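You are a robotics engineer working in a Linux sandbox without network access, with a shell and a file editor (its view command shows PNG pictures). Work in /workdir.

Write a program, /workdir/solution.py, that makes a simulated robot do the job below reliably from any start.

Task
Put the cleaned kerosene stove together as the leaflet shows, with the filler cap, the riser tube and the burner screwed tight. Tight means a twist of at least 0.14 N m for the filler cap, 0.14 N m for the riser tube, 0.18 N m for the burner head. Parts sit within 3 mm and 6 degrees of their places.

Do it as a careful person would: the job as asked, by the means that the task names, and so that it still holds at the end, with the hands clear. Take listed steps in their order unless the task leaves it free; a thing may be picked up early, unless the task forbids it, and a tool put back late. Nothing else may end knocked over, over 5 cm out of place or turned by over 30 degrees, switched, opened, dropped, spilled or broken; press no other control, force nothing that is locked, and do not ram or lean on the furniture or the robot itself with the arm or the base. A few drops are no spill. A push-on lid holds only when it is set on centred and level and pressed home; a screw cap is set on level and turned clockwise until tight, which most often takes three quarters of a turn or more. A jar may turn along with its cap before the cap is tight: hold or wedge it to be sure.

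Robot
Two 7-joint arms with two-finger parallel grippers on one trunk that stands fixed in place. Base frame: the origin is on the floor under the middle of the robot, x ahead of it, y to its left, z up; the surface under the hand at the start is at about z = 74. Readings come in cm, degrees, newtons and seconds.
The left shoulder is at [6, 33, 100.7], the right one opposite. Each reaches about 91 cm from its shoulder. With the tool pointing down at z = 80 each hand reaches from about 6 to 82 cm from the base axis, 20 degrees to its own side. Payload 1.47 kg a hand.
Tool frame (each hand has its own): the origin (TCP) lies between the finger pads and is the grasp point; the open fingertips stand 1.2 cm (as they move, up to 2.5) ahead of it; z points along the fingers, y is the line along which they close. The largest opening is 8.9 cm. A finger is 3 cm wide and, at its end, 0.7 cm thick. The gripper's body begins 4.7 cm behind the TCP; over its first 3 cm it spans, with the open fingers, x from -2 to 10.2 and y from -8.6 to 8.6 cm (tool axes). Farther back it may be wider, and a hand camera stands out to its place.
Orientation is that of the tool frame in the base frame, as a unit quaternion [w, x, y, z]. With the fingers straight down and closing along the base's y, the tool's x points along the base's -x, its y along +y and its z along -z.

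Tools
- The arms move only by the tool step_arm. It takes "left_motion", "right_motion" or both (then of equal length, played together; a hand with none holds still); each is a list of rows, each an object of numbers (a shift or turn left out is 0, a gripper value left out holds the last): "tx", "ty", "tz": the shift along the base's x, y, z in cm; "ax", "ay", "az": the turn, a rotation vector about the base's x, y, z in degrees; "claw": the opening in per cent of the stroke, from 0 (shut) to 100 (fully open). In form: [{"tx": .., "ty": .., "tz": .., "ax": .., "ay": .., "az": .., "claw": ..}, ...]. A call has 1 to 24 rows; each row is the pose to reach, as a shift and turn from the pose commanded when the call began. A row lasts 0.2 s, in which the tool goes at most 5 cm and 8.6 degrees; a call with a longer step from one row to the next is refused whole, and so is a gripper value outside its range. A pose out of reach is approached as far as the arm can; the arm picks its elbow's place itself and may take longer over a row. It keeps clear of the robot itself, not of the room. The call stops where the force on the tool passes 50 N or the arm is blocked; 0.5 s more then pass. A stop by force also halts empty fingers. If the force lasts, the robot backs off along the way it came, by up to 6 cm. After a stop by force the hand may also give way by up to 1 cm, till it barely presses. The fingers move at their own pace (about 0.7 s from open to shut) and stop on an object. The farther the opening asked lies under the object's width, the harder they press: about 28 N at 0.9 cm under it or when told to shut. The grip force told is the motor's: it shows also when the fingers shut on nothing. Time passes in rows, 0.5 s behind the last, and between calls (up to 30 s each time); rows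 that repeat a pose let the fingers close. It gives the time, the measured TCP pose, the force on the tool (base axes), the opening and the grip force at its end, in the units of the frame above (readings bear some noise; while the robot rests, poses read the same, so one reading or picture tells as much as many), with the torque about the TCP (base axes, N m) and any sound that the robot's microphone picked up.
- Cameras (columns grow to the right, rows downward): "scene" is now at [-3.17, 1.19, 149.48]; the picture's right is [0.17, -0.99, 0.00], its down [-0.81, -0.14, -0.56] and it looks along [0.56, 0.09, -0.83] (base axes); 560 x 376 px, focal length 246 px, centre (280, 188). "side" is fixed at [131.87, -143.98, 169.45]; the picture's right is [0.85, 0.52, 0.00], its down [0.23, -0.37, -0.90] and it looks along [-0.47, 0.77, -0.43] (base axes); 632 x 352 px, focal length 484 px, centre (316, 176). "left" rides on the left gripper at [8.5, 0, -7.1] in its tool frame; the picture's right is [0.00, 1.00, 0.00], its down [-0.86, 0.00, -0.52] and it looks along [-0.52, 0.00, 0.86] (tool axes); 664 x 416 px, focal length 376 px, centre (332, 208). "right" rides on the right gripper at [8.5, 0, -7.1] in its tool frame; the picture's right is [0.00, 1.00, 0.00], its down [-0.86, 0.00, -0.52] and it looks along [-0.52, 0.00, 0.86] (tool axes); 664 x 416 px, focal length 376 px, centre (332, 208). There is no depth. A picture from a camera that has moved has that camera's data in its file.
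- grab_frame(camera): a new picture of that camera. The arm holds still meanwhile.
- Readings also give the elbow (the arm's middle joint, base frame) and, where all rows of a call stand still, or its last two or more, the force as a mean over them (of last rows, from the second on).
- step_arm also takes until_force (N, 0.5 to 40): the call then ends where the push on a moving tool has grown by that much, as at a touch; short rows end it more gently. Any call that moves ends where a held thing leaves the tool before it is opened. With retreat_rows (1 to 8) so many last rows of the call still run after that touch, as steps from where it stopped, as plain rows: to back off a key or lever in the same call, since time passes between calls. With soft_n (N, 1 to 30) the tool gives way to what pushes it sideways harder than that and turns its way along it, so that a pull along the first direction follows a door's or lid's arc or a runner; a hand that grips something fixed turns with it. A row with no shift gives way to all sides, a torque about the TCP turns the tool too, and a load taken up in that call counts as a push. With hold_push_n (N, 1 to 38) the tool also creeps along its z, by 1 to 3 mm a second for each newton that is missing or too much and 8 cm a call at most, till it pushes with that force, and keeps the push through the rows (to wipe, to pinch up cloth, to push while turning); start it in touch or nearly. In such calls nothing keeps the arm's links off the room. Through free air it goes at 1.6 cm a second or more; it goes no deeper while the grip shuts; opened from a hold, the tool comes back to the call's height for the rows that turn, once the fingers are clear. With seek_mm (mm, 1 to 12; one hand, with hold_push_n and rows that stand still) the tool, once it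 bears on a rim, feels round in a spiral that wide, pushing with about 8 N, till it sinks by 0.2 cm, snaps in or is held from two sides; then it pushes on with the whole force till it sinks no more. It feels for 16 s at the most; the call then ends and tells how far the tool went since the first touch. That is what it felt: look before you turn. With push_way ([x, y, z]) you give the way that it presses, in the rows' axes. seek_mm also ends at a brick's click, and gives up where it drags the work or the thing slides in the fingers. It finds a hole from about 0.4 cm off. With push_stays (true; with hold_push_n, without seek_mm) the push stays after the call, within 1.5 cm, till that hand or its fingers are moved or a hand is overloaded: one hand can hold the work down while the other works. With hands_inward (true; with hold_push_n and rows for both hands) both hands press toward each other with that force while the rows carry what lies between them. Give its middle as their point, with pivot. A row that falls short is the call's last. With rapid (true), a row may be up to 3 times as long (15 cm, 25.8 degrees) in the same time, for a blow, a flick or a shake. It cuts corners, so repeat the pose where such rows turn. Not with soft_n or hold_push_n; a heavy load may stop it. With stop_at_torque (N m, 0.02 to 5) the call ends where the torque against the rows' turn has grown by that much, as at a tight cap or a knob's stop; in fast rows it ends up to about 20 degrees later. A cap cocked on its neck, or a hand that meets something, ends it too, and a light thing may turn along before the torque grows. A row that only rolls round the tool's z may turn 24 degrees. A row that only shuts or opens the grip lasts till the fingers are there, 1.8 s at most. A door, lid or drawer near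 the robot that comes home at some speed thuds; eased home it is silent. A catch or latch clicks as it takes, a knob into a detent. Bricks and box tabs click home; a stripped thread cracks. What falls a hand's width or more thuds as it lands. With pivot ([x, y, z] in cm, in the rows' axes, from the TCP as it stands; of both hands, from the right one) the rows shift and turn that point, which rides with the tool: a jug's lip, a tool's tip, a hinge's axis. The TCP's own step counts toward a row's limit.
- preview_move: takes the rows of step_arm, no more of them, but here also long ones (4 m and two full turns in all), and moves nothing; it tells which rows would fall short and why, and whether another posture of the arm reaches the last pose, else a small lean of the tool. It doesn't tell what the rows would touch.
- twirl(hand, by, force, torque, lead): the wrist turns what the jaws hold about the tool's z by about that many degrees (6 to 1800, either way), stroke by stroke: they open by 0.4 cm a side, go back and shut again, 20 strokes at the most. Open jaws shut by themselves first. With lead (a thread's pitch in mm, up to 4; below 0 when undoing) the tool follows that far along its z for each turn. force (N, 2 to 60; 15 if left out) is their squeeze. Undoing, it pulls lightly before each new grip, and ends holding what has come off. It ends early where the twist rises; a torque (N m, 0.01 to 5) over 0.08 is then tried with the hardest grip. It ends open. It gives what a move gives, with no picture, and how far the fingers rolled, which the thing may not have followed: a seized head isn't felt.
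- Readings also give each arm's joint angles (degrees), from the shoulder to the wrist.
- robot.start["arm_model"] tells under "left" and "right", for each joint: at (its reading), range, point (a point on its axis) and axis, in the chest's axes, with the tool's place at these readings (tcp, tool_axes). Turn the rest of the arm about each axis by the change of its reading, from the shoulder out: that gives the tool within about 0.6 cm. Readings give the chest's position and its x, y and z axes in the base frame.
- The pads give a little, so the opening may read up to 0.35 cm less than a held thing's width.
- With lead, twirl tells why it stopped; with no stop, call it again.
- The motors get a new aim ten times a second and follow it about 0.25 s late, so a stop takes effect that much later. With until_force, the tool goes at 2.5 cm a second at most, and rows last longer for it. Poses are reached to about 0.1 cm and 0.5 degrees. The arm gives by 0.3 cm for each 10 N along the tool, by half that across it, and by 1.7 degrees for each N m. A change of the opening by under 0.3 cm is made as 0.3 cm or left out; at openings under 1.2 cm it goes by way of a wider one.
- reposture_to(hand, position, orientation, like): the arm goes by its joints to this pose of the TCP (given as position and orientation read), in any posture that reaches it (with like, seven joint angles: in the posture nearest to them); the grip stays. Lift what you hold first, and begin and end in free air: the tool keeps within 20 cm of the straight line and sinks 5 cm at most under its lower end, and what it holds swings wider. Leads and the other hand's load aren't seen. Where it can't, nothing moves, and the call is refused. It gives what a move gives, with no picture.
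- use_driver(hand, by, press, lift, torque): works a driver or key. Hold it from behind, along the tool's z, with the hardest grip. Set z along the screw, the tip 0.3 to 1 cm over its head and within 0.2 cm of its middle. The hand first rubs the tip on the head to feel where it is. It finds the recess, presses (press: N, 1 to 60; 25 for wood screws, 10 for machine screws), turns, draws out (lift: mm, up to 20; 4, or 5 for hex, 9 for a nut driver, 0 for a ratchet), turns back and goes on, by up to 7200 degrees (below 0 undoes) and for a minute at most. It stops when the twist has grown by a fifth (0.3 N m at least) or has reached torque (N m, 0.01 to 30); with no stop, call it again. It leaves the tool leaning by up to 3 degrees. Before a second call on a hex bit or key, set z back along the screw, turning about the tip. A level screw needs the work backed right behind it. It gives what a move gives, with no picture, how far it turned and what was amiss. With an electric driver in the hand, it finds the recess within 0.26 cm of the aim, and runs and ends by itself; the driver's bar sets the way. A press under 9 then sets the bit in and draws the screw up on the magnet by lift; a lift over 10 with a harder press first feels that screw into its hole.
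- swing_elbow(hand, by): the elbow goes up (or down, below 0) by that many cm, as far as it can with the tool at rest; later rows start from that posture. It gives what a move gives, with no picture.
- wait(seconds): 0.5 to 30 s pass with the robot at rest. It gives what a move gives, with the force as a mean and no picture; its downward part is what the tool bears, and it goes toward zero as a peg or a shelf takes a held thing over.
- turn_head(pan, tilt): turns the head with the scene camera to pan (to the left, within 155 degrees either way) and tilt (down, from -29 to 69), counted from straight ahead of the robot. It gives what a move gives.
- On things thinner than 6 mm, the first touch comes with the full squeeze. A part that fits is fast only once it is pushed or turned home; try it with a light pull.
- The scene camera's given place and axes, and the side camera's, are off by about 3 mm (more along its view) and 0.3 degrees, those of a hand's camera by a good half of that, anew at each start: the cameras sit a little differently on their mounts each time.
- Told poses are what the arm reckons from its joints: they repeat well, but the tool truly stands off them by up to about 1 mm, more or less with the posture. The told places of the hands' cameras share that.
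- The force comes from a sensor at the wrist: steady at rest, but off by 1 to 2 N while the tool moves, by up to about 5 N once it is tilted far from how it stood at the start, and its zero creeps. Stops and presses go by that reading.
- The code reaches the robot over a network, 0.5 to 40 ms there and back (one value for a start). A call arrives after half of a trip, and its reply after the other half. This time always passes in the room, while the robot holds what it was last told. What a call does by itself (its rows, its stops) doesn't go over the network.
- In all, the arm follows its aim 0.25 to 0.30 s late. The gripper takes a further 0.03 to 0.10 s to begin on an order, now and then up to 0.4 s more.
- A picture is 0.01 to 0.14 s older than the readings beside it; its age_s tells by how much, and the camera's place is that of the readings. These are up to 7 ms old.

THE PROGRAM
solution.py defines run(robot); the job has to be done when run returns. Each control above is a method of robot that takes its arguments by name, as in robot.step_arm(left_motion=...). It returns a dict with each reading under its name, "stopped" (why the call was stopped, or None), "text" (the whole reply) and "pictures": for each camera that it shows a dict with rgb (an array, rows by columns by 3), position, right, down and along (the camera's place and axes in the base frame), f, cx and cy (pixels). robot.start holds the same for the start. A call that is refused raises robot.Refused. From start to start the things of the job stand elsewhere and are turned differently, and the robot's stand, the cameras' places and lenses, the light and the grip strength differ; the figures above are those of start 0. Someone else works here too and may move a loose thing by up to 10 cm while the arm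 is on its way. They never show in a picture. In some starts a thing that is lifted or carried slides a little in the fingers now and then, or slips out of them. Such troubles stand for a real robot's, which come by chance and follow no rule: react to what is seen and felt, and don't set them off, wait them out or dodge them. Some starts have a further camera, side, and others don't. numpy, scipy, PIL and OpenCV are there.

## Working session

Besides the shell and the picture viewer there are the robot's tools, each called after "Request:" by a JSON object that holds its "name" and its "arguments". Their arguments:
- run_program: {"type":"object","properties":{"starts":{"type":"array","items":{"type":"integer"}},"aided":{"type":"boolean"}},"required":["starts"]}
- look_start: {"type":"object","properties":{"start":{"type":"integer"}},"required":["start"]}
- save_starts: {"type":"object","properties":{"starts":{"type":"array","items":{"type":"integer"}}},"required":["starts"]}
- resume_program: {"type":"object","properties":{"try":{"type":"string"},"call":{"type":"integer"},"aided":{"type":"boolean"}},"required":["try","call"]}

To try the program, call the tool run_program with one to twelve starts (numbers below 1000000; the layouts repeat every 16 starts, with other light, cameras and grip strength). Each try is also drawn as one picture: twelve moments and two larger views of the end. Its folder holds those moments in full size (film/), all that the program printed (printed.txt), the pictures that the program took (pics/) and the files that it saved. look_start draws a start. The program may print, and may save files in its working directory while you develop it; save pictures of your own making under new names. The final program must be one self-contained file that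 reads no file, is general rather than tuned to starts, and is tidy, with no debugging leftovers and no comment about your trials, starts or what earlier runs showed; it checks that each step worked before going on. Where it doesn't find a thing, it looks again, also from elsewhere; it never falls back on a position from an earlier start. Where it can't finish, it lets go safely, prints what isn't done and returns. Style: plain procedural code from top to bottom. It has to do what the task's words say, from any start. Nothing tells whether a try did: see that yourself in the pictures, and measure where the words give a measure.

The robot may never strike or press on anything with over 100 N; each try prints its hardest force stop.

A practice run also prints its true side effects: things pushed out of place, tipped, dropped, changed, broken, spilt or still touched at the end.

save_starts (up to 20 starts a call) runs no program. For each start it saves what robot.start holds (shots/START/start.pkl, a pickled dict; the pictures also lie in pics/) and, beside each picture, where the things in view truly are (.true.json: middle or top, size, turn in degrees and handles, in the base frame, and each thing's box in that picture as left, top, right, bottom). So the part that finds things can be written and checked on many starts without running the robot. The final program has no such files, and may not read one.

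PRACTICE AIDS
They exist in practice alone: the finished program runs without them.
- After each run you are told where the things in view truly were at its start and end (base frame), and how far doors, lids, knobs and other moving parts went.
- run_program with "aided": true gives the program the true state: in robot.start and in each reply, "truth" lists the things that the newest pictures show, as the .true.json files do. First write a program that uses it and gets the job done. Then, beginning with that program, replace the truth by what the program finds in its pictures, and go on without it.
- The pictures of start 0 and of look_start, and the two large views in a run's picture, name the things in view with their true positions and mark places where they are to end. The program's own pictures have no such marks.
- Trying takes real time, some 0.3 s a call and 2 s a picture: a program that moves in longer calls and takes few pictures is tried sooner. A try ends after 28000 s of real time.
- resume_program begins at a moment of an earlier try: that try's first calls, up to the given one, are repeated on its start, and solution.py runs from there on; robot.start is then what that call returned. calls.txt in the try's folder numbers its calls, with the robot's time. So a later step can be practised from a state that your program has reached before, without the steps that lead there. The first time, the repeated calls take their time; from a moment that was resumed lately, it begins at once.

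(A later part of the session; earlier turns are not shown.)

```bash
cd /workdir && cat src/55_survey.py src/57_fallen.py
```

```text
# ------------------------------------------------------------ finding things

STATIONS = {'right': [(44, -33, 90, 12), (34, -18, 0, 22), (44, 0, -80, 15), (55, -14, 140, 22)],
            'left': [(48, 42, -90, 12), (36, 26, 0, 22), (46, 8, 80, 15), (57, 30, -140, 22)]}
LARGE = ('rack', 'board', 'tank', 'pan ring')
SMALL = ('filler cap', 'spirit cup', 'burner head', 'riser tube', 'flame cap', 'flame ring', 'pump plunger')
TOP = np.mgrid[16:84:0.8, -56:62:0.8].reshape(2, -1).T
SURE, FOUND, LIKELY = 0.5, 0.35, 0.3   # merits of a sighting


def centre_of(name):
    return apply(POSES[name], middle(kind(name)))


def near(centre, radius):
    spots = np.mgrid[-radius:radius + 0.1:0.6, -radius:radius + 0.1:0.6].reshape(2, -1).T
    return spots[np.linalg.norm(spots, axis=1) <= radius] + centre[:2]


def vacant(name, spots):
    """The spots that no other thing is known to take up."""
    others = [apply(T, POINTS[kind(thing)]) for thing, T in POSES.items() if thing != name]
    points = np.vstack([p[(p[:, 2] > TABLE + PLATE + 0.3) & (p[:, 2] < TABLE + 6)] for p in others])
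    spots = spots[cKDTree(points[:, :2]).query(spots, distance_upper_bound=1)[0] > 0.7]
    return spots[cKDTree(STATE['clutter'][:, :2]).query(spots, distance_upper_bound=2)[0] > 1.5]


def find_clutter(views, least):
    """Points that fill the large, light things which are no part of the stove, such as the leaflet.

    Those that cover less than least cm2 are left out.
    """
    grid = np.mgrid[30:105:2, -70:70:2, TABLE + 0.5:TABLE + 29:2].transpose(1, 2, 3, 0)
    seen, empty = np.zeros((2, *grid.shape[:3]), bool)
    for view in views:
        maps = cues(view, 1).reshape(*view['rgb'].shape[:2], -1)
        light = (maps[..., BRASS] > 0.5) | (maps[..., DARK] < np.median(maps[..., DARK][maps[..., PLAIN] > 0]) - 0.7)
        light = cv2.morphologyEx(np.float32(light), cv2.MORPH_CLOSE, np.ones((25, 25)))
        u = project(view, grid)[0]
        plain = cues_at(view, 1, np.moveaxis(u, -1, 0))[..., PLAIN] > 0
        seen |= plain
        empty |= plain & (sample(light, u) < 0.5)
    feet = grid[:, :, 0]
    stove = cKDTree(np.vstack([apply(T, POINTS[kind(name)])[:, :2] for name, T in POSES.items()]))
    footprint = ndimage.binary_opening((seen & ~empty)[..., 0] & (stove.query(feet[..., :2])[0] > 3), np.ones((3, 3)))
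    labels = ndimage.label(footprint)[0]
    footprint &= 4 * np.bincount(labels.ravel())[labels] >= least
    return np.r_[grid[footprint[..., None] & ~empty], NOTHING]


def overview(hand):
    """Pictures of the hand's half of the table from high above it, from other places each time."""
    engage(hand)
    aside = rot(Z, 130 * STATE['surveys']) @ X * 6 * (STATE['surveys'] > 0)
    views = []
    for (x, y, azimuth, slant), opening in zip(STATIONS[hand], (STROKE, 6.5, 4.0, STROKE)):
        go(hand, camera_pose(hand, aside + (x, y, TABLE), azimuth, slant, 45), opening)
        views.append(look(hand))
    return views


def record(name, T):
    """Takes T as a thing's pose. The parts that are on the tank go along with it."""
    if name == 'tank' and name in POSES:
        change = T @ np.linalg.inv(POSES[name])
        POSES.update({part: change @ POSES[part] for part in STATE['mounted']})
    POSES[name] = T


def find_all(views):
    """Finds all that is not on the stove yet. A doubtful sighting counts only till there is a better one."""
    for name in LARGE:
        if name not in STATE['mounted'] and not (name == 'tank' and name in POSES and find_stove(views)):
            T, merit = candidates(name, views, TOP)[0]
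            if merit > LIKELY or name not in (*POSES, 'tank', 'rack'):
                record(name, T)
                note(name, merit)
    if not {'tank', 'rack'} <= POSES.keys():
        raise Trouble('the tank and the rack were not both found')
    POSES.update({leg: POSES['rack'] @ slot for leg, slot in zip(LEGS, RACK_SLOTS) if leg not in STATE['taken']})
    STATE['clutter'] = find_clutter(views, 160)
    for name in SMALL:
        if name not in STATE['mounted']:
            T, merit = candidates(name, views, vacant(name, TOP))[0]
            if merit > LIKELY or name not in POSES:
                record(name, T)
                note(name, merit)
    STATE['clutter'] = find_clutter(views, 36)


def survey():
    """Looks over the whole table with both hands and finds the things on it."""
    views = []
    for hand in HANDS:
        views += overview(hand)
        if not STATE['surveys']:
            calibrate(hand, views[-4:])
    STATE['surveys'] += 1
    find_all(views)
    STATE['overview'] = [{**view, 'cues': {}} for view in views]


def among(name, views):
    """The views with all the things that may hide the named one."""
    but = (name, *PLATES, *(STATE[hand]['load'] for hand in HANDS))
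    others = [(SHAPES[kind(thing)], T) for thing, T in POSES.items() if thing not in but]
    return [{**view, 'hiders': view['hiders'] + others} for view in views]


def viewpoints(hand, name):
    """Two tool poses from which the hand sees a thing from different sides, and their merit, which is -9 if there are none."""
    range_, slant = {'pan ring': (32, 30), 'leg': (30, 45), 'tank': (34, 25)}.get(kind(name), (22, 35))
    tree, poses, azimuth = surroundings(hand), {}, heading(tool(hand)[:3, 0])
    opening = gap(hand) if STATE[hand]['load'] else STROKE
    for aside in range(-180, 180, 30):
        for cost, (farther, flatter) in enumerate(((0, 0), (5, -10), (0, 15), (11, -20), (8, 20), (0, 30), (18, -25), (28, -25))):
            T = camera_pose(hand, centre_of(name), azimuth + aside, slant + flatter, range_ + farther)
            merit = ease(hand, T, [opening], tree) if room_at(hand, T, opening, tree) > 2.2 else None
            if merit is not None:
                poses[aside] = (merit - cost / 8, T)
                break
    pairs = [(poses[a][0] + poses[b][0] - abs(a) / 1000 - abs(abs(a - b) - 90) / 100, a, b)
             for a in poses for b in poses if 0 < abs(a - b) <= 150]
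    merit, *sides = max(pairs, default=[-9])
    return merit, [poses[aside][1] for aside in sides]


def look_at(name):
    """Two pictures of a thing from different sides, taken by the hand that is best placed."""
    plans = {hand: viewpoints(hand, name) for hand in HANDS}
    hand = max(HANDS, key=lambda hand: plans[hand][0] + 0.3 * (hand == STATE['engaged']))
    if not plans[hand][1]:
        raise Trouble('neither hand can look at the %s' % name)
    engage(hand)
    views = []
    for T in plans[hand][1]:
        go(hand, T, None if STATE[hand]['load'] else STROKE)
        views.append(look(hand))
    return views


def best_fit(shape, starts, views, spread, reach, likely=1):
    """The best of the fits from several starting poses, of which the first few are more likely than the others."""
    fits = [fit(shape, T, views, spread, reach) for T in starts]
    return fits[np.argmax([support + 0.035 * (k < likely) + 0.015 * (k == 0) for k, (_, support) in enumerate(fits)])]


def polish(name, T, views, steps, spread, reach=(4, 2.5, 2)):
    """Fits a part from T and from poses shifted by the steps either way, since thin walls have edges close together."""
    starts = [T] + [shift(side * step) @ T for step in steps for side in (1, -1)]
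    return best_fit(SHAPES[kind(name)], starts, views, spread, reach)


def refit(name, T, views):
    """Fits a part that does not lie on the ground, allowing that it sits higher than was thought, or askew."""
    ups = [T @ shift(0, 0, up) for up in (0, 0.5, 1.1)]
    lean = min(10, 60 / np.ptp(SHAPES[kind(name)]['V'], axis=0).max())
    starts = ups + [ups[1] @ turn(rot(Z, a) @ X, lean) for a in range(0, 360, 90)]
    spread = [0.25, 0.25, 0.3, lean / 2, lean / 2, 0.01 if name in PROFILES else 3]
    return best_fit(SHAPES[kind(name)], starts, among(name, views), spread, (8, 4, 2.5, 2))


def propped(name):
    """Whether a part was last seen in the rack or on the stove."""
    return name in STATE['fallen'] or (abs(POSES[name][2, 2]) > 0.9 if name in LEGS else centre_of(name)[2] > TABLE + 6)


def sight(name):
    """Finds a loose part anew: where it was last seen, then round there, then on the whole table."""
    for _ in range(4):
        if name in STATE['lost']:
            recover(name)
        views, before = look_at(name), centre_of(name)
        T, merit = refit(name, POSES[name], views) if propped(name) else candidates(kind(name), views, near(before, 1.8))[0]
        if merit < (LIKELY if propped(name) else SURE):
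            T, merit = max(candidates(kind(name), views, vacant(name, near(before, 14)))[:1] + [(T, merit)], key=lambda f: f[1])
        if merit > LIKELY:
            POSES[name] = T
        if merit > LIKELY and abs(T[2, 2]) < 0.995:
            POSES[name] = polish(name, T, among(name, views), 0.3 * np.eye(3), [0.3] * 3 + [3] * 3)[0]
        if name in STATE['fallen']:
            POSES[name] = settled(name, POSES[name])
        note(name, merit)
        moved = np.linalg.norm(centre_of(name) - before)
        if merit > LIKELY and moved < 0.5 or merit > 0.42 and moved < 3:
            return
        if merit <= LIKELY and name in STATE['taken']:
            STATE['fallen'].setdefault(name, (POSES[name], POSES[name]))
            STATE['lost'].add(name)
        elif merit <= LIKELY:
            survey()
    raise Trouble('the %s was not found' % name)


def find_stove(views, but=None):
    """Fits the tank, with the parts that sit firmly on it but the named one, to the views. Returns whether they show it there."""
    before, firm = POSES['tank'], ['tank'] + [name for name in STATE['mounted'] if name in SMALL and name != but]
    loose = [(SHAPES[kind(name)], POSES[name]) for name in STATE['mounted'] if name not in firm]
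    shape = mesh(*[(apply(np.linalg.inv(before) @ POSES[name], V), F) for name in firm for V, F in SOLIDS[name]])
    level = frame(rot(Z, heading(before[:3, 0])), [*before[:2, 3], TABLE])
    T, support = best_fit(shape, [level @ turn(Z, a) for a in (0, 6, -6, 12, -12)],
                          [{**view, 'hiders': view['hiders'] + loose} for view in views], [0.4, 0.4, 0.1, 0.05, 0.05, 3], (8, 4, 2.5, 2))
    if support > 0.25:
        record('tank', T)
    note('tank', support)
    return support > 0.25


def seek_stove():
    """Looks for the tank round where it was last seen."""
    for _ in range(2):
        views = look_at('tank')
        T, merit = candidates('tank', views, near(centre_of('tank'), 13))[0]
        if merit > 0.2:
            record('tank', T)
        if find_stove(views):
            return
    raise Trouble('the tank was not found')
# -------------------------------------------------------------- fallen parts


def relief(name):
    """A function that gives, over any points, the height of the top of all known things but the named one."""
    def cells(points):
        return tuple(np.clip((points[..., k] + 100) / 0.6, 0, 399).astype(int) for k in (0, 1))

    points, heights = things(name), np.full((400, 400), TABLE)
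    np.maximum.at(heights, cells(points), points[:, 2])
    return lambda points: heights[cells(points)]


def look_again(before):
    """Takes a picture from the same place as an earlier one. Only what has changed in it counts as fresh."""
    engage(before['hand'])
    go(before['hand'], before['tool'], before['gap'])
    view = look(before['hand'])
    return changes(view, before)


def changes(view, before):
    pixels = np.moveaxis(np.indices(view['fresh'].shape)[::-1], 0, -1)
    new, old = np.log(view['rgb'] + 80), np.log(sample(before['rgb'], project(before, on_level(view, pixels, TABLE))[0]) + 80)
    old += np.median(new - old, (0, 1))
    beyond = np.maximum(new - cv2.dilate(old, np.ones((3, 3))), cv2.erode(old, np.ones((3, 3))) - new).max(2)
    return {**view, 'fresh': cv2.dilate(np.float32(cv2.blur(beyond, (3, 3)) > 0.04), np.ones((7, 7)))}


def unexplained(name, view):
    """The view without the edges of all other known things."""
    fresh = np.ones_like(view['fresh'])
    for thing in POSES.keys() - {name}:
        front = [hider for hider in among(thing, [view])[0]['hiders'] if hider[1] is not POSES[name]]
        columns, rows = np.int32(outline({**view, 'hiders': front}, SHAPES[kind(thing)], POSES[thing], 1.5)[1] + 0.5).T
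        fresh[rows, columns] = 0
    return {**view, 'fresh': view['fresh'] * cv2.erode(fresh, np.ones((5, 5))), 'cues': {}}


def climb(name, views, centres, rotations, rounds):
    """Lets many poses of a thing's middle climb, each on its own, to likelier ones, and drops the worst round by round.

    Returns the poses that are left and differ, the best first.
    """
    chance, size = np.random.default_rng(0), np.ptp(SHAPES[name]['V'], axis=0).max()
    for count, tries, width, blur in rounds:
        change = chance.normal(0, width, (count, tries, 6)) * np.repeat([0.5, 1.6 / size], 3)
        change[:, 0] = 0
        centres = (centres[:count, None] + change[..., :3]).reshape(-1, 3)
        rotations = np.repeat(rotations[:count], tries, 0) @ Rotation.from_rotvec(change[..., 3:].reshape(-1, 3)).as_matrix()
        score = likeness(name, views, centres, rotations, blur, 1 + (blur > 2)).reshape(count, tries)
        best = (np.argmax(score, 1) + tries * np.arange(count))[np.argsort(-score.max(1))]
        centres, rotations = centres[best], rotations[best]
    found, axes = [], [2] if name in PROFILES else [0, 2]
    for centre, R in zip(centres, rotations):
        T = frame(R, centre - R @ middle(name))
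        if all(distance(T, P)[0] > 1 or max(angle(R[:, k], P[:3, k]) for k in axes) > 20 for P in found):
            found.append(T)
    return found


def tumbled(name, views, spots):
    """Likely poses of a part that lies where it was thought to, or near one of the spots, on or against things and turned in any way."""
    shape, chance, top = kind(name), np.random.default_rng(), relief(name)
    blur = 3 if name in SMALL else 6
    centres, rotations, scores = [], [], []
    for R in Rotation.random(400, random_state=chance).as_matrix():
        there = np.c_[spots[chance.choice(len(spots), 400)], np.zeros(400)]
        points = (POINTS[shape][::1 + len(POINTS[shape]) // 100] - middle(shape)) @ R.T
        there[:, 2] = (top(points + there[:, None]) - points[:, 2]).max(1) - 0.2
        centres, rotations = centres + [there], rotations + [np.broadcast_to(R, (400, 3, 3))]
        scores.append(likeness(shape, views, there, rotations[-1], blur, 2))
    order = np.argsort(-np.concatenate(scores))
    found = [POSES[name]]
    found += climb(shape, views, np.vstack(centres)[order], np.vstack(rotations)[order],
                   [(2000, 15, 1.5, blur), (1000, 20, 1, 3), (500, 30, 0.7, 3), (250, 40, 0.5, 2), (120, 50, 0.35, 1)])
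    if name in LEGS:
        ways = np.array([T @ shift(0, 0, 9.5) @ turn(X, flip) @ turn(Z, roll) @ shift(0, 0, slide - 9.5)
                         for T in found[:5] for flip in (0, 180) for roll in range(0, 360, 30) for slide in (-3, -1.5, 0, 1.5, 3)])
        found = climb(shape, views, (ways @ [*middle(shape), 1])[:, :3], ways[:, :3, :3],
                      [(len(ways), 30, 0.7, 2), (len(ways) // 2, 40, 0.5, 2), (60, 100, 0.3, 1), (40, 100, 0.2, 1)])
    return found[:8]


def locate(name, views, spot):
    """The likeliest pose of a part that fell over the spot, and its merit. It may lie anywhere on the ground, or propped up near by."""
    shape, views, found = kind(name), [unexplained(name, view) for view in views], []
    flat = [T for T, _ in candidates(shape, views, TOP)]
    for k, T in enumerate(flat + tumbled(name, views, near(spot, 14 if name in SMALL else 20))):
        if name.endswith('ring') and T[2, 2] < 0:
            T = T @ shift(2 * middle(shape)) @ turn(X, 180)
        T, support = fit(SHAPES[shape], T, among(name, views), [0.4] * 3 + [6] * 3, (6, 3, 2))
        like = likeness(shape, views, apply(T, middle(shape))[None], T[None, :3, :3], 1)[0]
        log('   guess', k < len(flat), apply(T, middle(shape)), T[:3, 2], round(support, 2), round(like, 2))
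        found.append((T, np.sqrt(support * max(like, 0)) + 0.03 * (k < len(flat))))
    return max(found, key=lambda f: f[1])


def recover(name):
    """Finds a part that has fallen: back where it was, on its seat, or elsewhere, which a closer look then has to bear out."""
    source, left = STATE['fallen'][name]
    points = apply(left, POINTS[kind(name)])
    POSES[name] = shift(0, 0, min((relief(name)(points) - points[:, 2]).max(), 0)) @ left
    spot, views = centre_of(name), look_at(name)
    T, merit = max((refit(name, T, views) for T in (source, rest_on_seat(name))), key=lambda f: f[1])
    if merit < FOUND:
        views += [look_again(view) for view in STATE['overview']]
        for _ in range(3):
            T, merit = locate(name, views, spot)
            if merit < 0.2 or np.linalg.norm(apply(T, middle(kind(name))) - centre_of(name)) < 1:
                break
            POSES[name] = T
            views += look_at(name)
    if merit < LIKELY:
        raise Trouble('the %s was not found' % name)
    POSES[name] = T
    STATE['lost'].remove(name)


def settled(name, T):
    """The pose of a part at rest on the ground, if it all but lies so; else T, raised a little if it dips into the ground."""
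    spot, points = apply(T, middle(kind(name)))[:2], POINTS[kind(name)]
    for rest in rests(kind(name)):
        P = laid(name, spot, swing(T[:3, :3] @ rest[2], Z) @ T[:3, :3])
        if np.abs(apply(P, points) - apply(T, points)).max() < 0.45:
            return P
    return shift(0, 0, np.clip(laid(name, spot, T[:3, :3])[2, 3] - T[2, 3], 0, 0.3)) @ T
```

```bash
cd /workdir && cat src/60_grasp.py
```

```text
# ------------------------------------------------------------------ grasping

# Grips: the width, the height of the grip's middle, how far the fingertips reach beyond it,
# and by how much the tool may lean off the part's axis.
GRIPS = {'filler cap': [(2.86, 0.95, 0.5, (0,)), (2.86, 0.9, 0.3, (30, 45, 60, 75)), (2.86, 0.55, 0.15, (115, 130, 145))],
         'pump plunger': [(2.38, 6.45, 1.0, (0, 20, 40)), (2.38, 6.45, 0.25, (60, 75, 90, 115, 140))],
         'riser tube': [(2.64, 1.1, 0.65, (0,)), (2.64, 1.15, 0.4, (35, 65, 75, 90)), (2.64, 1.15, 0.1, (45, 55))],
         'spirit cup': [(5.38, 0.7, 0.45, (0,)), (5.38, 0.9, 0.3, (35, 50)), (5.38, 0.25, 0.15, (130, 145))],
         'burner head': [(4.18, 4.15, 0.5, (0,)), (5.36, 3.35, 0.9, (20, 35, 50, 65, 90, 150)), (5.36, 3.1, 0.45, (115, 125, 135))],
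         'flame ring': [(4.98, 1.1, 0.6, (0,)), (4.98, 1.2, 0.25, (20, 35, 50))],
         'flame cap': [(2.36, 1.75, 0.4, (0,)), (3.38, 1.1, 0.3, (30, 50, 65, 90, 125, 150))],
         'leg': [(0.48, 15.5, 1.9, (0, 20, 35)),
                 *((width, height, reach, leans) for height in (10, 6.5, 3, 13.5)
                   for width, reach, leans in ((0.98, 0.1, (90,)), (0.98, -0.97, (55, 125)), (0.48, 0.3, (90,)), (0.48, -0.7, (55, 125))))],
         'pan ring': [(2.7, 0.55, 1.0, (0,)), (2.7, 0.55, 0.35, (0,))]}
PROBES = [(0, 0), (0, 0.08), (0, -0.08), (0.28, 0), (-0.28, 0), (0, 0.16), (0, -0.16), (0.28, 0.1), (-0.28, -0.1),
          (0.28, -0.1), (-0.28, 0.1), (0.55, 0), (-0.55, 0), (0, 0.25), (0, -0.25)]


def grasp(name, grip, lean, roll=0):
    """A tool pose in the part's frame: rolled about the part's axis and leaning off it about the jaws' line."""
    width, height, reach, _ = grip
    return (shift(0, 7.54 * (name == 'pan ring'), height) @ turn(Z, roll) @ turn(X, 180) @ turn(Y, lean)
            @ shift(0, 0, reach - fingertip(width)))


def grasps(name):
    """All grasps of a part as (awkwardness, tool pose, width), the easiest first.

    A grasp is awkward as far as it leans, or if it hides a leg's arm from the camera.
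    A small part may also be taken by its ends, or with the edges of the fingers.
    """
    found = []
    for grip in GRIPS[kind(name)]:
        rolls = (0, 180) if name == 'pan ring' else (0,) if name in PROFILES else (0, 180) if grip[0] < 0.6 else (90, 270)
        found += [(abs(lean) + 100 * (name in LEGS and roll == 180 and abs(lean) < 45), grasp(name, grip, lean, roll), grip[0])
                  for lean in sorted({side * lean for lean in grip[3] for side in (1, -1)}) for roll in rolls]
    if name in SMALL:
        length, (_, plain, width) = 2 * middle(name)[2], found[0]
        found += [(90, shift(0, 0, length / 2) @ turn(X, 90) @ shift(0, 0, 0.4 - fingertip(length)), length)]
        found += [(160, plain @ shift(aside, 0, 0), width) for aside in (0.9, -0.9)]
    return sorted(found, key=lambda f: f[0])


def alike(name, P):
    """The poses that differ from P only by a roll of a round part, and are worth trying."""
    if name not in PROFILES:
        return [P]
    level = frame(rot(Z, heading(P[:3, 2])) @ rot(Y, angle(P[:3, 2], Z)), P[:3, 3])
    return [level @ turn(Z, roll) for roll in range(0, 360, 15)]


def way_out(P):
    """The direction in which a part at P is lifted."""
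    return P[:3, 2] if P[2, 2] > 0.7 else Z


def can_lift(hand, T, way, width, tree):
    return (all(clearance(shift(length * way) @ T, width, tree.data) > least for length, least in ((2, 0), (4, 0.3), (6, 0.8), (9, 0.8)))
            and posture(hand, shift(8.7 * way) @ T) is not None)


def ways_to_hold(hand, name, P, G, width, tree, spares):
    """The ways in which the jaws can shut or open on a part at P with the grasp G, as (ease, pose, opening), the best first."""
    for spare in spares:
        ways = [(ease(hand, Q @ G, (width + spare, width), tree), Q) for Q in alike(name, P)]
        ways = [(merit + 0.1 * spare, Q, width + spare) for merit, Q in ways
                if merit is not None and can_lift(hand, Q @ G, way_out(P), width, tree)]
        if ways:
            return sorted(ways, key=lambda way: -way[0])
    return []


def options(name, P, choices, trees, spares=(2.0, 1.4, 0.9, 0.6)):
    """Those of the choices (hand, number of the grasp) that work on a part at P, each with its ways."""
    every = grasps(name)
    found = {(hand, k): ways_to_hold(hand, name, P, *every[k][1:], trees[hand], spares) for hand, k in choices}
    return {choice: ways for choice, ways in found.items() if ways}


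def sideways(name, G):
    """Whether the grasp G is one for a lying leg."""
    return name in LEGS and G[2, 2] > -0.7


def top_grasps(name, hand, goal, tree):
    """The numbers of the plain grasps at a leg's top with which the hand can put it at goal."""
    return [k for _, k in options(name, goal, [(hand, k) for k in range(5)], {hand: tree}, [0.8])]


def endings(name, goal, choices, trees):
    """The options that put a part at goal. A leg that is held from the side, square and low, gets there by the other hand."""
    every = grasps(name)
    found = options(name, goal, [(hand, k) for hand, k in choices if not sideways(name, every[k][1])], trees, [0.8])
    low = [(hand, k) for hand, k in choices if name in LEGS and abs(every[k][1][2, 2]) < 0.1 and every[k][1][2, 3] < 11]
    for hand in HANDS if low else ():
        if top_grasps(name, hand, goal, trees[hand]):
            found.update({(giver, k): [(every[k][1][2, 3] / 30 - 0.8,)] for giver, k in low if giver != hand})
    return found


def best_plan(name, takes, puts):
    """The best of the options that serve both to take a part and to put it; its merit is -9 if there is none."""
    plans = [{'merit': -9}]
    for hand, k in sorted(takes.keys() & puts.keys()):
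        (awkward, G, width), (merit, P, opening), ways = grasps(name)[k], takes[hand, k][0], puts[hand, k]
        plans.append({'merit': merit + ways[0][0] + 0.02 * min(len(ways), 5) - awkward / 300 - 0.3 * STATE['tried'][name, hand, k],
                      'hand': hand, 'number': k, 'pose': P, 'grasp': G, 'width': width, 'opening': opening})
    return max(plans, key=lambda plan: plan['merit'])


def free_spots(name, cloud):
    """A few spots with even ground and room for the part, amid the things that stand on the table."""
    corners = np.vstack([apply(POSES[thing], SHAPES[thing]['V'])[:, :2] for thing in ('tank', *PLATES)])
    spots = TOP[Delaunay(corners).find_simplex(TOP) >= 0][::3]
    size = 3 if name in LEGS else np.ptp(SHAPES[name]['V'], axis=0).max() / 2 + 0.5
    rim = np.array([rot(Z, a) @ X * size for a in range(0, 360, 30)])
    even = np.ptp(ground(np.c_[spots, 0 * spots[:, 0]][:, None] + rim), axis=1) == 0
    room = cloud.query(spots)[0]
    merit = np.minimum(room, 10) - np.linalg.norm(spots - centre_of(name)[:2], axis=1) / 20
    chosen = []
    for i in np.argsort(-merit):
        if even[i] and room[i] > size + 0.5 and all(np.linalg.norm(spots[i] - spot) > 7 for spot in chosen):
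            chosen.append(spots[i])
    return chosen[:5]


def places_to_lay(name):
    """Poses in which the part can be set down for a while, the most upright first."""
    points = things(name)
    cloud = cKDTree(points[points[:, 2] > TABLE + PLATE + 0.3, :2])
    spots = free_spots(name, cloud)
    steady = rests('leg')[:2] if name in LEGS else [rest for rest in rests(name) if rest[2, 2] > -0.6]
    places = [laid(name, spot, rot(Z, yaw) @ rest) for rest in steady for spot in spots
              for yaw in range(0, 360, 360 if rest[2, 2] > 0.99 else 45)]
    slots = [POSES['rack'] @ slot for leg, slot in zip(LEGS, RACK_SLOTS) if leg == name]
    return [P for P in places if cloud.query(apply(P, POINTS[kind(name)])[:, :2])[0].min() > 0.8] + slots


def route(name, goal):
    """A plan that brings the part to goal, or else to a place from which it can be taken there.

    Returns the plan and that place, if there is one.
    """
    trees = {hand: surroundings(hand, name) for hand in HANDS}
    for most, good in ((0, 0.6), (180, -5)):
        choices = [(hand, k) for hand in HANDS for k, (awkward, _, _) in enumerate(grasps(name)) if awkward <= most]
        takes = options(name, POSES[name], choices, trees)
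        plan = best_plan(name, takes, endings(name, goal, takes, trees))
        if plan['merit'] > good:
            return plan, None
    finals, routes = endings(name, goal, choices, trees), []
    for place in places_to_lay(name):
        plan = best_plan(name, takes, options(name, place, takes, trees, [0.8]))
        if plan['merit'] > -5 and len(routes) < 12:
            then = best_plan(name, options(name, place, finals, trees, [1.4]), finals)
            if then['merit'] > -5:
                routes.append((plan['merit'] + then['merit'] + place[2, 2], plan, place))
    if routes:
        return max(routes, key=lambda way: way[0])[1:]
    raise Trouble('there is no way to take the %s' % name)


def take(name, plan):
    """Picks a part up, or takes it from the other hand, after a last look at it from just before the grasp."""
    hand, P, G, width = plan['hand'], plan['pose'], plan['grasp'], plan['width']
    go(hand, P @ G @ shift(0, 0, -5), min(plan['opening'] + 1, STROKE))
    view = look(hand)
    spread = [0.15, 0.15, 0.15, 0.7, 0.7, 0.01 if name in PROFILES else 1]
    T, support = polish(name, P, among(name, [view]), 0.25 * view['T'][:3, :2].T, spread, (7, 4, 2.5, 2))
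    log('  last look', round(support, 2), T[:3, 3] - P[:3, 3], round(distance(T, P)[1], 1))
    if support < 0.2:
        raise Trouble('the %s is no longer where it was seen' % name)
    move(hand, T @ G @ shift(0, 0, -3.5), opening=plan['opening'])
    deeper = 0.3 * sideways(name, G)   # a lying leg is so flat that the fingertips must touch the ground
    move(hand, T @ G @ shift(0, 0, deeper), 1.0, until_force=4)
    reached = distance(tool(hand), T @ G @ shift(0, 0, deeper / 2))[0] < 0.3
    if reached:
        set_gap(hand, max(width - 1.0, 0))
    log('took', name, reached, gap(hand), width, (np.linalg.inv(T @ G) @ tool(hand))[:3, 3])
    if not reached or abs(gap(hand) - width) > 0.4:
        set_gap(hand, plan['opening'])
        move(hand, T @ G @ shift(0, 0, -5))
        raise Trouble('the fingers missed the %s' % name)
    grip = np.linalg.inv(tool(hand)) @ T
    grip[1, 3] -= apply(grip @ G, [0, 0, 2])[1]
    STATE[hand].update({'load': name, 'grip': grip, 'held at': gap(hand)})
    STATE['taken'].add(name)
    if STATE[other(hand)]['load'] == name:
        let_go(other(hand))
    move(hand, shift(6 * way_out(T)) @ tool(hand))


def in_hand(hand, view):
    """Measures how the load sits in the fingers, where it may have slid or swung."""
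    name, grip = STATE[hand]['load'], STATE[hand]['grip']
    shape = SHAPES[kind(name)]
    seen = {**view, 'T': STATE[hand]['mount'], 'hiders': [(hider, np.eye(4)) for hider, _ in view['hiders'][:2]]}
    pads = shift(0, 0, fingertip(gap(hand)) - 0.7)
    own = {**shape, 'V': apply(np.linalg.inv(pads) @ grip, shape['V']), 'N': shape['N'] @ grip[:3, :3].T}
    down = -view['tool'][2, :3] * [1, 0, 1]
    step = min(10, 50 / np.ptp(own['V'], axis=0).max())
    slides = np.arange(0, slack(name) + 0.1, 0.5)
    starts = [shift(down * slide) @ pads @ turn(Y, step * k) for k in (0, 1, -1, 2, -2) for slide in slides]
    spread = [0.12, 0.05, 0.3, 1, 0.5, 1] if name in LEGS else [0.12, 0.05, 0.12, 4 if name == 'pan ring' else 1, 3, 1]
    T, support = best_fit(own, starts, [seen], spread, (8, 4, 2.5, 2), len(slides))
    log('in hand', round(support, 2), T[:3, 3] - pads[:3, 3], rotvec(T[:3, :3]))
    STATE[hand]['grip'] = T @ np.linalg.inv(pads) @ grip
    view['hiders'][2] = (shape, view['tool'] @ STATE[hand]['grip'])
    return support


def carry_to(hand, P):
    """The tool pose that puts the load at P."""
    return P @ np.linalg.inv(STATE[hand]['grip'])


def ways_to_put(hand, goal):
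    name, G = STATE[hand]['load'], np.linalg.inv(STATE[hand]['grip'])
    return [way[1] for way in ways_to_hold(hand, name, goal, G, gap(hand) + 0.1, surroundings(hand), [0.7])]


def let_go(hand):
    name = STATE[hand]['load']
    POSES[name], STATE[hand]['load'] = tool(hand) @ STATE[hand]['grip'], None
    set_gap(hand, gap(hand) + 0.9)
    move(hand, tool(hand) @ shift(0, 0, -5))


def hand_over(hand):
    """Holds a leg, which it has by the side, aslant in free air for the other hand to take by the top. Returns that hand."""
    name, taker, tree, meetings = STATE[hand]['load'], other(hand), cKDTree(things()), []
    _, G, width = grasps(name)[min(top_grasps(name, taker, seat(name), surroundings(taker)), default=0)]
    for x, y, z, yaw, roll in np.mgrid[38:55:8, -20:21:10, 86:101:7, 0:360:30, 0:360:90].reshape(5, -1).T:
        P = frame(rot(Z, yaw) @ rot(Y, 45) @ rot(Z, roll), (x, y, z)) @ shift(0, 0, -10)
        T = carry_to(hand, P)
        giving = ease(hand, T, [3], tree) if angle(T[:3, 2], -Z) < 60 and room_at(hand, T, 3, tree, True) > 2.2 else None
        if giving is not None:
            taking = ease(taker, P @ G, (width + 3, width), cKDTree(np.r_[tree.data, arm_points(hand, posture(hand, T), 3)]))
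            if taking is not None:
                meetings.append((giving + taking - z / 200, T))
    if not meetings:
        raise Trouble('there is no room to hand the %s over' % name)
    engage(hand)
    log('meeting', len(meetings), round(max(m[0] for m in meetings), 2))
    go(hand, max(meetings, key=lambda meeting: meeting[0])[1])
    in_hand(hand, look(hand))
    take(name, {'hand': taker, 'pose': tool(hand) @ STATE[hand]['grip'], 'grasp': G, 'width': width, 'opening': width + 2})
    return taker


def load_from(hand, goal):
    """Where the load is, in the goal's frame."""
    return (np.linalg.inv(goal) @ tool(hand) @ STATE[hand]['grip'])[:3, 3]


def lower(hand, goal, force, beyond):
    """Lowers the load along the goal's axis till it meets the force or is so far beyond. Returns its height above the goal."""
    move(hand, carry_to(hand, goal @ shift(0, 0, -beyond)), 0.4, until_force=force)
    log('  lowered', round(load_from(hand, goal)[2], 2))
    return load_from(hand, goal)[2]


def probe(hand, goal, entry):
    """Lowers a long part into its hole, trying a little aside as long as it meets the rim. Returns whether it went in.

    A part that meets no bottom has gone past the hole.
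    """
    for dx, dy in PROBES:
        aside = goal @ shift(dx, dy, 0)
        move(hand, carry_to(hand, aside @ shift(0, 0, max(load_from(hand, goal)[2], entry) + 0.4)))
        height = lower(hand, aside, 3, 1.2)
        if 0.6 < height < entry - 0.3:
            height = lower(hand, aside, 8, 1.2)
        if height < entry - 1:
            return -1 < height < entry - 2
    return False


def feel(hand, goal):
    """Lowers a round part onto its seat, feeling round for the way in if it meets the rim. Returns whether it went in."""
    beyond = 0.15 if STATE[hand]['load'] == 'pan ring' else 0.6
    move(hand, carry_to(hand, goal @ shift(0, 0, load_from(hand, goal)[2])))
    if lower(hand, goal, 7, beyond) > 0.22:
        play(hand, [row()] * 4, hold_push_n=9, seek_mm=4, push_way=(-goal[:3, 2]).tolist())
        log('seek', load_from(hand, goal))
    x, y, height = load_from(hand, goal)
    return height <= 0.22 or lower(hand, goal @ shift(x, y, 0), 7, beyond) <= 0.22


def insert(hand, goal, entry):
    """Brings the load straight down to the goal, which it begins to enter at the height entry, and lets go."""
    name = STATE[hand]['load']
    above = carry_to(hand, goal @ shift(0, 0, entry + slack(name) + 1))
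    if np.linalg.norm(load_from(hand, goal)[:2]) > 2 or distance(tool(hand), above)[1] > 10:
        go(hand, above)
    if not (probe(hand, goal, entry) if entry > 2 else feel(hand, goal)):
        move(hand, shift(goal[:3, 2] * (entry + 2)) @ tool(hand))
        raise Trouble('the %s did not go in' % name)
    let_go(hand)


def lay_down(hand, places):
    """Sets the load down gently at the first of the places that the hand can reach."""
    name = STATE[hand]['load']
    engage(hand)
    for place in places:
        for P in ways_to_put(hand, shift(0, 0, 0.35) @ place)[:1]:
            in_rack = name in LEGS and P[2, 2] > 0.9
            go(hand, carry_to(hand, shift(0, 0, 8 if in_rack else 4) @ P))
            in_hand(hand, look(hand))
            if in_rack:
                return insert(hand, place, 3)
            move(hand, carry_to(hand, shift(0, 0, -0.95) @ P), 0.4, until_force=3)
            return let_go(hand)
    raise Trouble('there is no place to lay the %s down' % name)
```

```bash
cd /workdir && cat src/70_mount.py src/80_run.py
```

```text
# ------------------------------------------------------------------ mounting

ORDER = ('filler cap', 'pump plunger', 'riser tube', 'spirit cup', 'burner head', 'flame ring', 'flame cap', *LEGS, 'pan ring')
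RISER = CENTRE_NECK @ shift(0, 0, 0.05)
BURNER = RISER @ shift(0, 0, 3.68)
# For each part: its place in the tank's frame, how far above that it first meets what takes it,
# and how far above that it comes to rest when it is only set on.
SEATS = {'filler cap': (FILLER_NECK, 1.0, 0.52), 'pump plunger': (PUMP_MOUTH @ shift(0, 0, -3.96), 3.96, 0),
         'riser tube': (RISER, 0.95, 0.48), 'spirit cup': (RISER @ shift(0, 0, 3.4), 1.29, 0),
         'burner head': (BURNER, 1.01, 0.42), 'flame ring': (BURNER @ shift(0, 0, 3.48), 1.4, 0),
         'flame cap': (BURNER @ shift(0, 0, 4.2), 0.7, 0), 'pan ring': (shift(0, 0, 19.22), 1.41, 0),
         **{name: (place @ shift(0, 0, -3.5), 3.5, 0) for name, place in zip(LEGS, SOCKETS)}}
TWISTS = {'filler cap': 0.14, 'riser tube': 0.14, 'burner head': 0.18}
PITCH = 0.15


def seat(name):
    return POSES['tank'] @ SEATS[name][0]


def rest_on_seat(name):
    return seat(name) @ shift(0, 0, SEATS[name][2])


def lookout(hand, name, P, rolls):
    """A tool pose that holds the load above P, turned by one of the rolls, with the seat in view; None if there is none."""
    entry, rest = SEATS[name][1:]
    hover = entry - rest + np.clip(0.8 + 1.6 * np.abs(SHAPES[kind(name)]['V'][:, 1]).max(), slack(name) + 1, 5.5)
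    tree = cKDTree(obstacles(hand))
    for ahead, back in ((0, 0), (0, 3), (4, 6), (-4, 6), (8, 9), (-8, 9)):
        for roll in rolls:
            T = carry_to(hand, P @ turn(Z, roll) @ shift(0, 0, hover)) @ shift(ahead, 0, -back)
            x, y, depth = apply(np.linalg.inv(T @ STATE[hand]['mount']) @ seat(name), [0, 0, entry])
            if abs(x) < 0.7 * depth and abs(y) < 0.42 * depth and room_at(hand, T, gap(hand), tree) > 0.9 and not mishaps(hand, T):
                q = posture(hand, T)
                if q is not None and arm_clearance(hand, q, tree) > 1:
                    return T
    return None


def aim(hand, name):
    """Hovers over the seat and looks at it and the load from two sides. Returns the pose at which the load will rest."""
    for _ in range(3):
        engage(hand)
        ways, views = ways_to_put(hand, rest_on_seat(name)), []
        for rolls in ((70, -70, 45, -45, 25, -25), (0,)) if ways else ():
            T = lookout(hand, name, ways[0], rolls)
            if T is not None:
                go(hand, T)
                views.append(look(hand))
                if in_hand(hand, views[-1]) < 0.22:
                    raise Trouble('the %s is not seen in the fingers' % name)
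        if not views:
            raise Trouble('the %s cannot be brought to its place as it is held' % name)
        place = np.linalg.inv(POSES['tank']) @ ways[0]
        if find_stove(views):
            return POSES['tank'] @ place
        seek_stove()
    raise Trouble('the place of the %s was not found' % name)


def put(hand, name):
    """Sets the load onto its seat and lets go."""
    goal = aim(hand, name)
    insert(hand, goal, SEATS[name][1] - SEATS[name][2])
    POSES[name] = goal
    STATE['mounted'].append(name)


def inspect(name, views):
    """Checks by sight that a part sits straight and centred on its seat. Returns how high above it."""
    place = np.linalg.inv(POSES['tank']) @ POSES[name]
    if not find_stove(views, name):
        seek_stove()
        raise Trouble('the stove has been moved')
    expected = POSES['tank'] @ place
    POSES[name], support = refit(name, expected, views)
    off = np.linalg.inv(seat(name)) @ POSES[name]
    askew = angle(off[:3, 2], Z) if name in PROFILES else distance(off, np.eye(4))[1]
    log('CHECK', name, round(support, 2), off[:3, 3], round(askew, 1))
    centred = np.linalg.norm(off[:2, 3]) < (0.2 if name == 'pan ring' else 0.32)
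    raised = off[2, 3] - SEATS[name][2]
    if support < (0.38 if name in LEGS else 0.25) or not centred or raised > 0.3 or askew > (5.5 if raised > 0 else 9):
        STATE['mounted'].remove(name)
        raise Trouble('the %s does not sit in its place' % name)
    if name in PROFILES:
        POSES[name] = expected
    return off[2, 3]


def holds(hand, tree):
    """The ways to hold the tank by a leg's socket or by the empty pump tube, as (ease, tool pose, width)."""
    ways = []
    for roll in (0, 180):
        for lean in (5, 15, 25, 35, 50, 65):
            tip = shift(0.6 - 1.544 * np.cos(np.radians(lean)), 0, -1.7) @ turn(Y, -lean) @ turn(X, 180) @ turn(Z, roll)
            ways += [(place @ tip @ shift(0, 0, -fingertip(1.2)), 1.2) for place in SOCKETS]
    if 'pump plunger' not in STATE['mounted']:
        ways += [(PUMP_MOUTH @ grasp('tank', (2.14, -0.9, 0.7, ()), lean, roll), 2.14)
                 for lean in (-40, 0, 40) for roll in range(0, 360, 45)]
    ways = [(ease(hand, POSES['tank'] @ T, (width + 1.8, width + 0.5), tree), POSES['tank'] @ T, width) for T, width in ways]
    return [way for way in ways if way[0] is not None]


def plan_turning(name):
    """Chooses the hand that turns a part, its first grasp, how far it can turn, and how the other hand holds the tank."""
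    grip, tree, plans = GRIPS[name][0], cKDTree(things(name)), []
    turned = [grasp(name, grip, 0, -roll) for roll in range(0, 360, 15)]
    for hand in HANDS:
        merits = [ease(hand, seat(name) @ G, (grip[0] + 0.9, grip[0]), tree) for G in turned]
        usable = [(k, seat(name) @ G, posture(hand, seat(name) @ G)) for k, G in enumerate(turned) if merits[k] is not None]
        for merit, hold, width in holds(other(hand), tree):
            arm, scores = cKDTree(arm_points(other(hand), posture(other(hand), hold), width + 1.8)), np.full(len(turned), -9.0)
            for k, T, q in usable:
                room = min(arm_clearance(hand, q, arm), *(clearance(shift(0, 0, up) @ T, grip[0] + 2, arm.data) for up in (0, 6, 14)))
                scores[k] = merits[k] + 0.1 * min(room, 3) if room > 1.2 else -9
            for steps in (12, 10, 8, 6, 4):
                least = np.min([np.roll(scores, -k) for k in range(steps + 1)], 0)
                plans.append((merit + least.max() + steps / 20, hand, turned[np.argmax(least)], 15 * steps, hold, width))
    best = max(plans, key=lambda plan: plan[0], default=[-9])
    if best[0] < -5:
        raise Trouble('the tank cannot be held while the %s is turned' % name)
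    log('turning', round(best[0], 2), best[1], round(heading((seat(name) @ best[2])[:3, 0])), best[3], best[4][:3, 3], best[4][:3, 2], best[5])
    return best[1:]


def hold_tank(hand, T, width):
    """Shuts the hand on the tank at T, after a look at the tank from close by."""
    engage(hand)
    own = np.linalg.inv(POSES['tank']) @ T
    go(hand, T @ shift(0, 0, -5), width + 4)
    if not find_stove([look(hand)]):
        raise Trouble('the tank is no longer where it was seen')
    T = POSES['tank'] @ own
    move(hand, T @ shift(0, 0, -3), opening=width + 1.8)
    STATE[hand]['holds tank'] = True
    move(hand, T, 1.0, until_force=4)
    set_gap(hand, width - 0.9)
    if abs(gap(hand) - width) > 0.4:
        raise Trouble('the fingers missed the tank')


def release_tank(hand):
    set_gap(hand, gap(hand) + 1.8)
    move(hand, tool(hand) @ shift(0, 0, -5))
    STATE[hand]['holds tank'] = False


def twist(hand):
    return reading(hand, 'wrist_torque')[2]


def roll(hand, degrees, pace, **options):
    """Rolls the tool about its own z at pace degrees a row; clockwise from above. Returns why it was stopped, or None."""
    shares = np.linspace(0, 1, int(abs(degrees) / pace) + 2)[1:]
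    return play(hand, [row(spin=tool(hand)[:3, 2] * degrees * share) for share in shares], **options)['stopped']


def stroke(hand, span, pace, wanted):
    """Turns what the jaws hold clockwise by span, or till it resists with the wanted twist.

    Returns how far it went and the twist that it met.
    """
    start, zero, felt = tool(hand), twist(hand), [0.0]
    resisted = roll(hand, span, pace, stop_at_torque=0.1)
    while resisted and distance(start, tool(hand))[1] < span + 5 and np.mean(felt[-2:]) < wanted and felt[-1] < 1.15 * wanted:
        play(hand, [row(spin=(0, 0, -2))] * 2)
        felt.append(twist(hand) - zero)
        resisted = len(felt) < 20 and max(felt[-3:]) > 0.05
    log('   twist', np.array(felt[1:]))
    return distance(start, tool(hand))[1], max(np.mean(felt[-2:]), felt[-1] / 1.15)


def tighten(name):
    """Screws a part that sits on its stud tight, stroke by stroke, while the other hand holds the tank."""
    hand, G, span, *hold = plan_turning(name)
    width, wanted, views, met = GRIPS[name][0][0], 1.4 * TWISTS[name], [], [0]
    hold_tank(other(hand), *hold)
    for aside in (-min(span, 90), 0):
        go(hand, seat(name) @ shift(0, 0, 6) @ turn(Z, aside) @ G, width + 2)
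        views.append(look(hand))
    inspect(name, views)
    height = (np.linalg.inv(seat(name)) @ POSES[name])[2, 3]
    move(hand, seat(name) @ shift(0, 0, height + 2) @ G, opening=width + 0.9)
    while height > -0.5 and len(met) < 30 and met[-1] < wanted and sum(felt > 1.1 * TWISTS[name] for felt in met) < 3:
        move(hand, seat(name) @ shift(0, 0, max(height, 0)) @ G)
        set_gap(hand, width - 1)
        if abs(gap(hand) - width) > 0.4:
            break
        free = height - PITCH * span / 360 > SEATS[name][2] - 0.36
        turned, felt = stroke(hand, span if free else min(span, 135), 20 if free else 6, wanted)
        height, met = height - PITCH * turned / 360, met + [felt]
        POSES[name] = seat(name) @ shift(0, 0, max(height, 0))
        set_gap(hand, width + 0.9)
        if felt < wanted:
            roll(hand, -turned, 22)
    set_gap(hand, width + 0.9)
    move(hand, shift(0, 0, 6) @ tool(hand))
    engage(other(hand))
    release_tank(other(hand))
    log('tightened', name, np.array(met), 'height', round(height, 2))
    if max(met) < 1.1 * TWISTS[name]:
        raise Trouble('the %s is not tight' % name)
    POSES[name] = seat(name)


def pick_up(name):
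    """Finds a part and takes it so that it can be put in its place, if need be after setting it down anew."""
    for _ in range(3):
        sight(name)
        plan, place = route(name, rest_on_seat(name))
        log('plan', plan['hand'], round(plan['merit'], 2), plan['width'], round(plan['opening'], 1), 'tilt', round(angle((plan['pose'] @ plan['grasp'])[:3, 2], -Z)), 'lean', grasps(name)[plan['number']][0], place is not None)
        STATE['tried'][name, plan['hand'], plan['number']] += 1
        engage(plan['hand'])
        take(name, plan)
        if place is None:
            return plan['hand']
        lay_down(plan['hand'], [place] + places_to_lay(name))
    raise Trouble('the %s could not be turned the right way up' % name)


def mount(name):
    """Takes a part, from wherever it is, to its place on the stove, fixes it there and checks it."""
    if name not in STATE['mounted']:
        hand = next((hand for hand in HANDS if STATE[hand]['load'] == name), None) or pick_up(name)
        put(hand_over(hand) if sideways(name, STATE[hand]['grip']) else hand, name)
        checkpoint('put ' + name)
    if name in TWISTS:
        tighten(name)
    if inspect(name, look_at(name)) > 0.3:
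        raise Trouble('the %s is not home' % name)
    checkpoint('done ' + name)
# ------------------------------------------------------------------- the job


def free_hands():
    """Lays down what the hands hold and lets go of the tank."""
    for hand in HANDS:
        if STATE[hand]['holds tank']:
            park(other(hand))
            release_tank(hand)
        if STATE[hand]['load']:
            lay_down(hand, places_to_lay(STATE[hand]['load']))


def persist(step, *arguments, tries=7):
    """Does a step, again and again if there is trouble. Returns the last trouble, or None once it has worked."""
    for attempt in range(tries):
        try:
            if attempt % 3 == 0 or any(STATE[hand]['holds tank'] for hand in HANDS):
                free_hands()
            step(*arguments)
            return None
        except (Trouble, STATE['robot'].Refused) as trouble:
            print('Trouble: %s.' % trouble)
            log('TROUBLE', trouble)
            last = trouble
    return last


def assemble(left):
    """Mounts the parts in order and strikes each off the list. A leg that will not go on may wait for the other legs."""
    postponed = set()
    while left:
        name = left[0]
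        if not persist(mount, name):
            left.remove(name)
        elif name in LEGS and left[1] in LEGS and name not in postponed:
            postponed.add(name)
            left.insert(-1, left.pop(0))
        else:
            return


def clear_hands():
    free_hands()
    for hand in HANDS:
        park(hand)


def run(robot):
    STATE.update(robot=robot, now=robot.start, clutter=NOTHING, surveys=0, engaged='right',
                 mounted=[], taken=set(), fallen={}, lost=set(), tried=Counter())
    for hand in HANDS:
        STATE[hand] = {'bias': np.eye(4), 'mount': TOLD_MOUNT[hand], 'sent': told_pose(hand), 'missed': [],
                       'load': None, 'holds tank': False}
    for hand in HANDS:
        move(hand, shift(0, 0, max(0, 108 - tool(hand)[2, 3])) @ tool(hand))
    left = list(ORDER)
    if not persist(survey, tries=4):
        checkpoint('surveyed')
        assemble(left)
    persist(clear_hands, tries=3)
    print('Not done: %s.' % ', '.join(left) if left else 'The stove is put together.')
```

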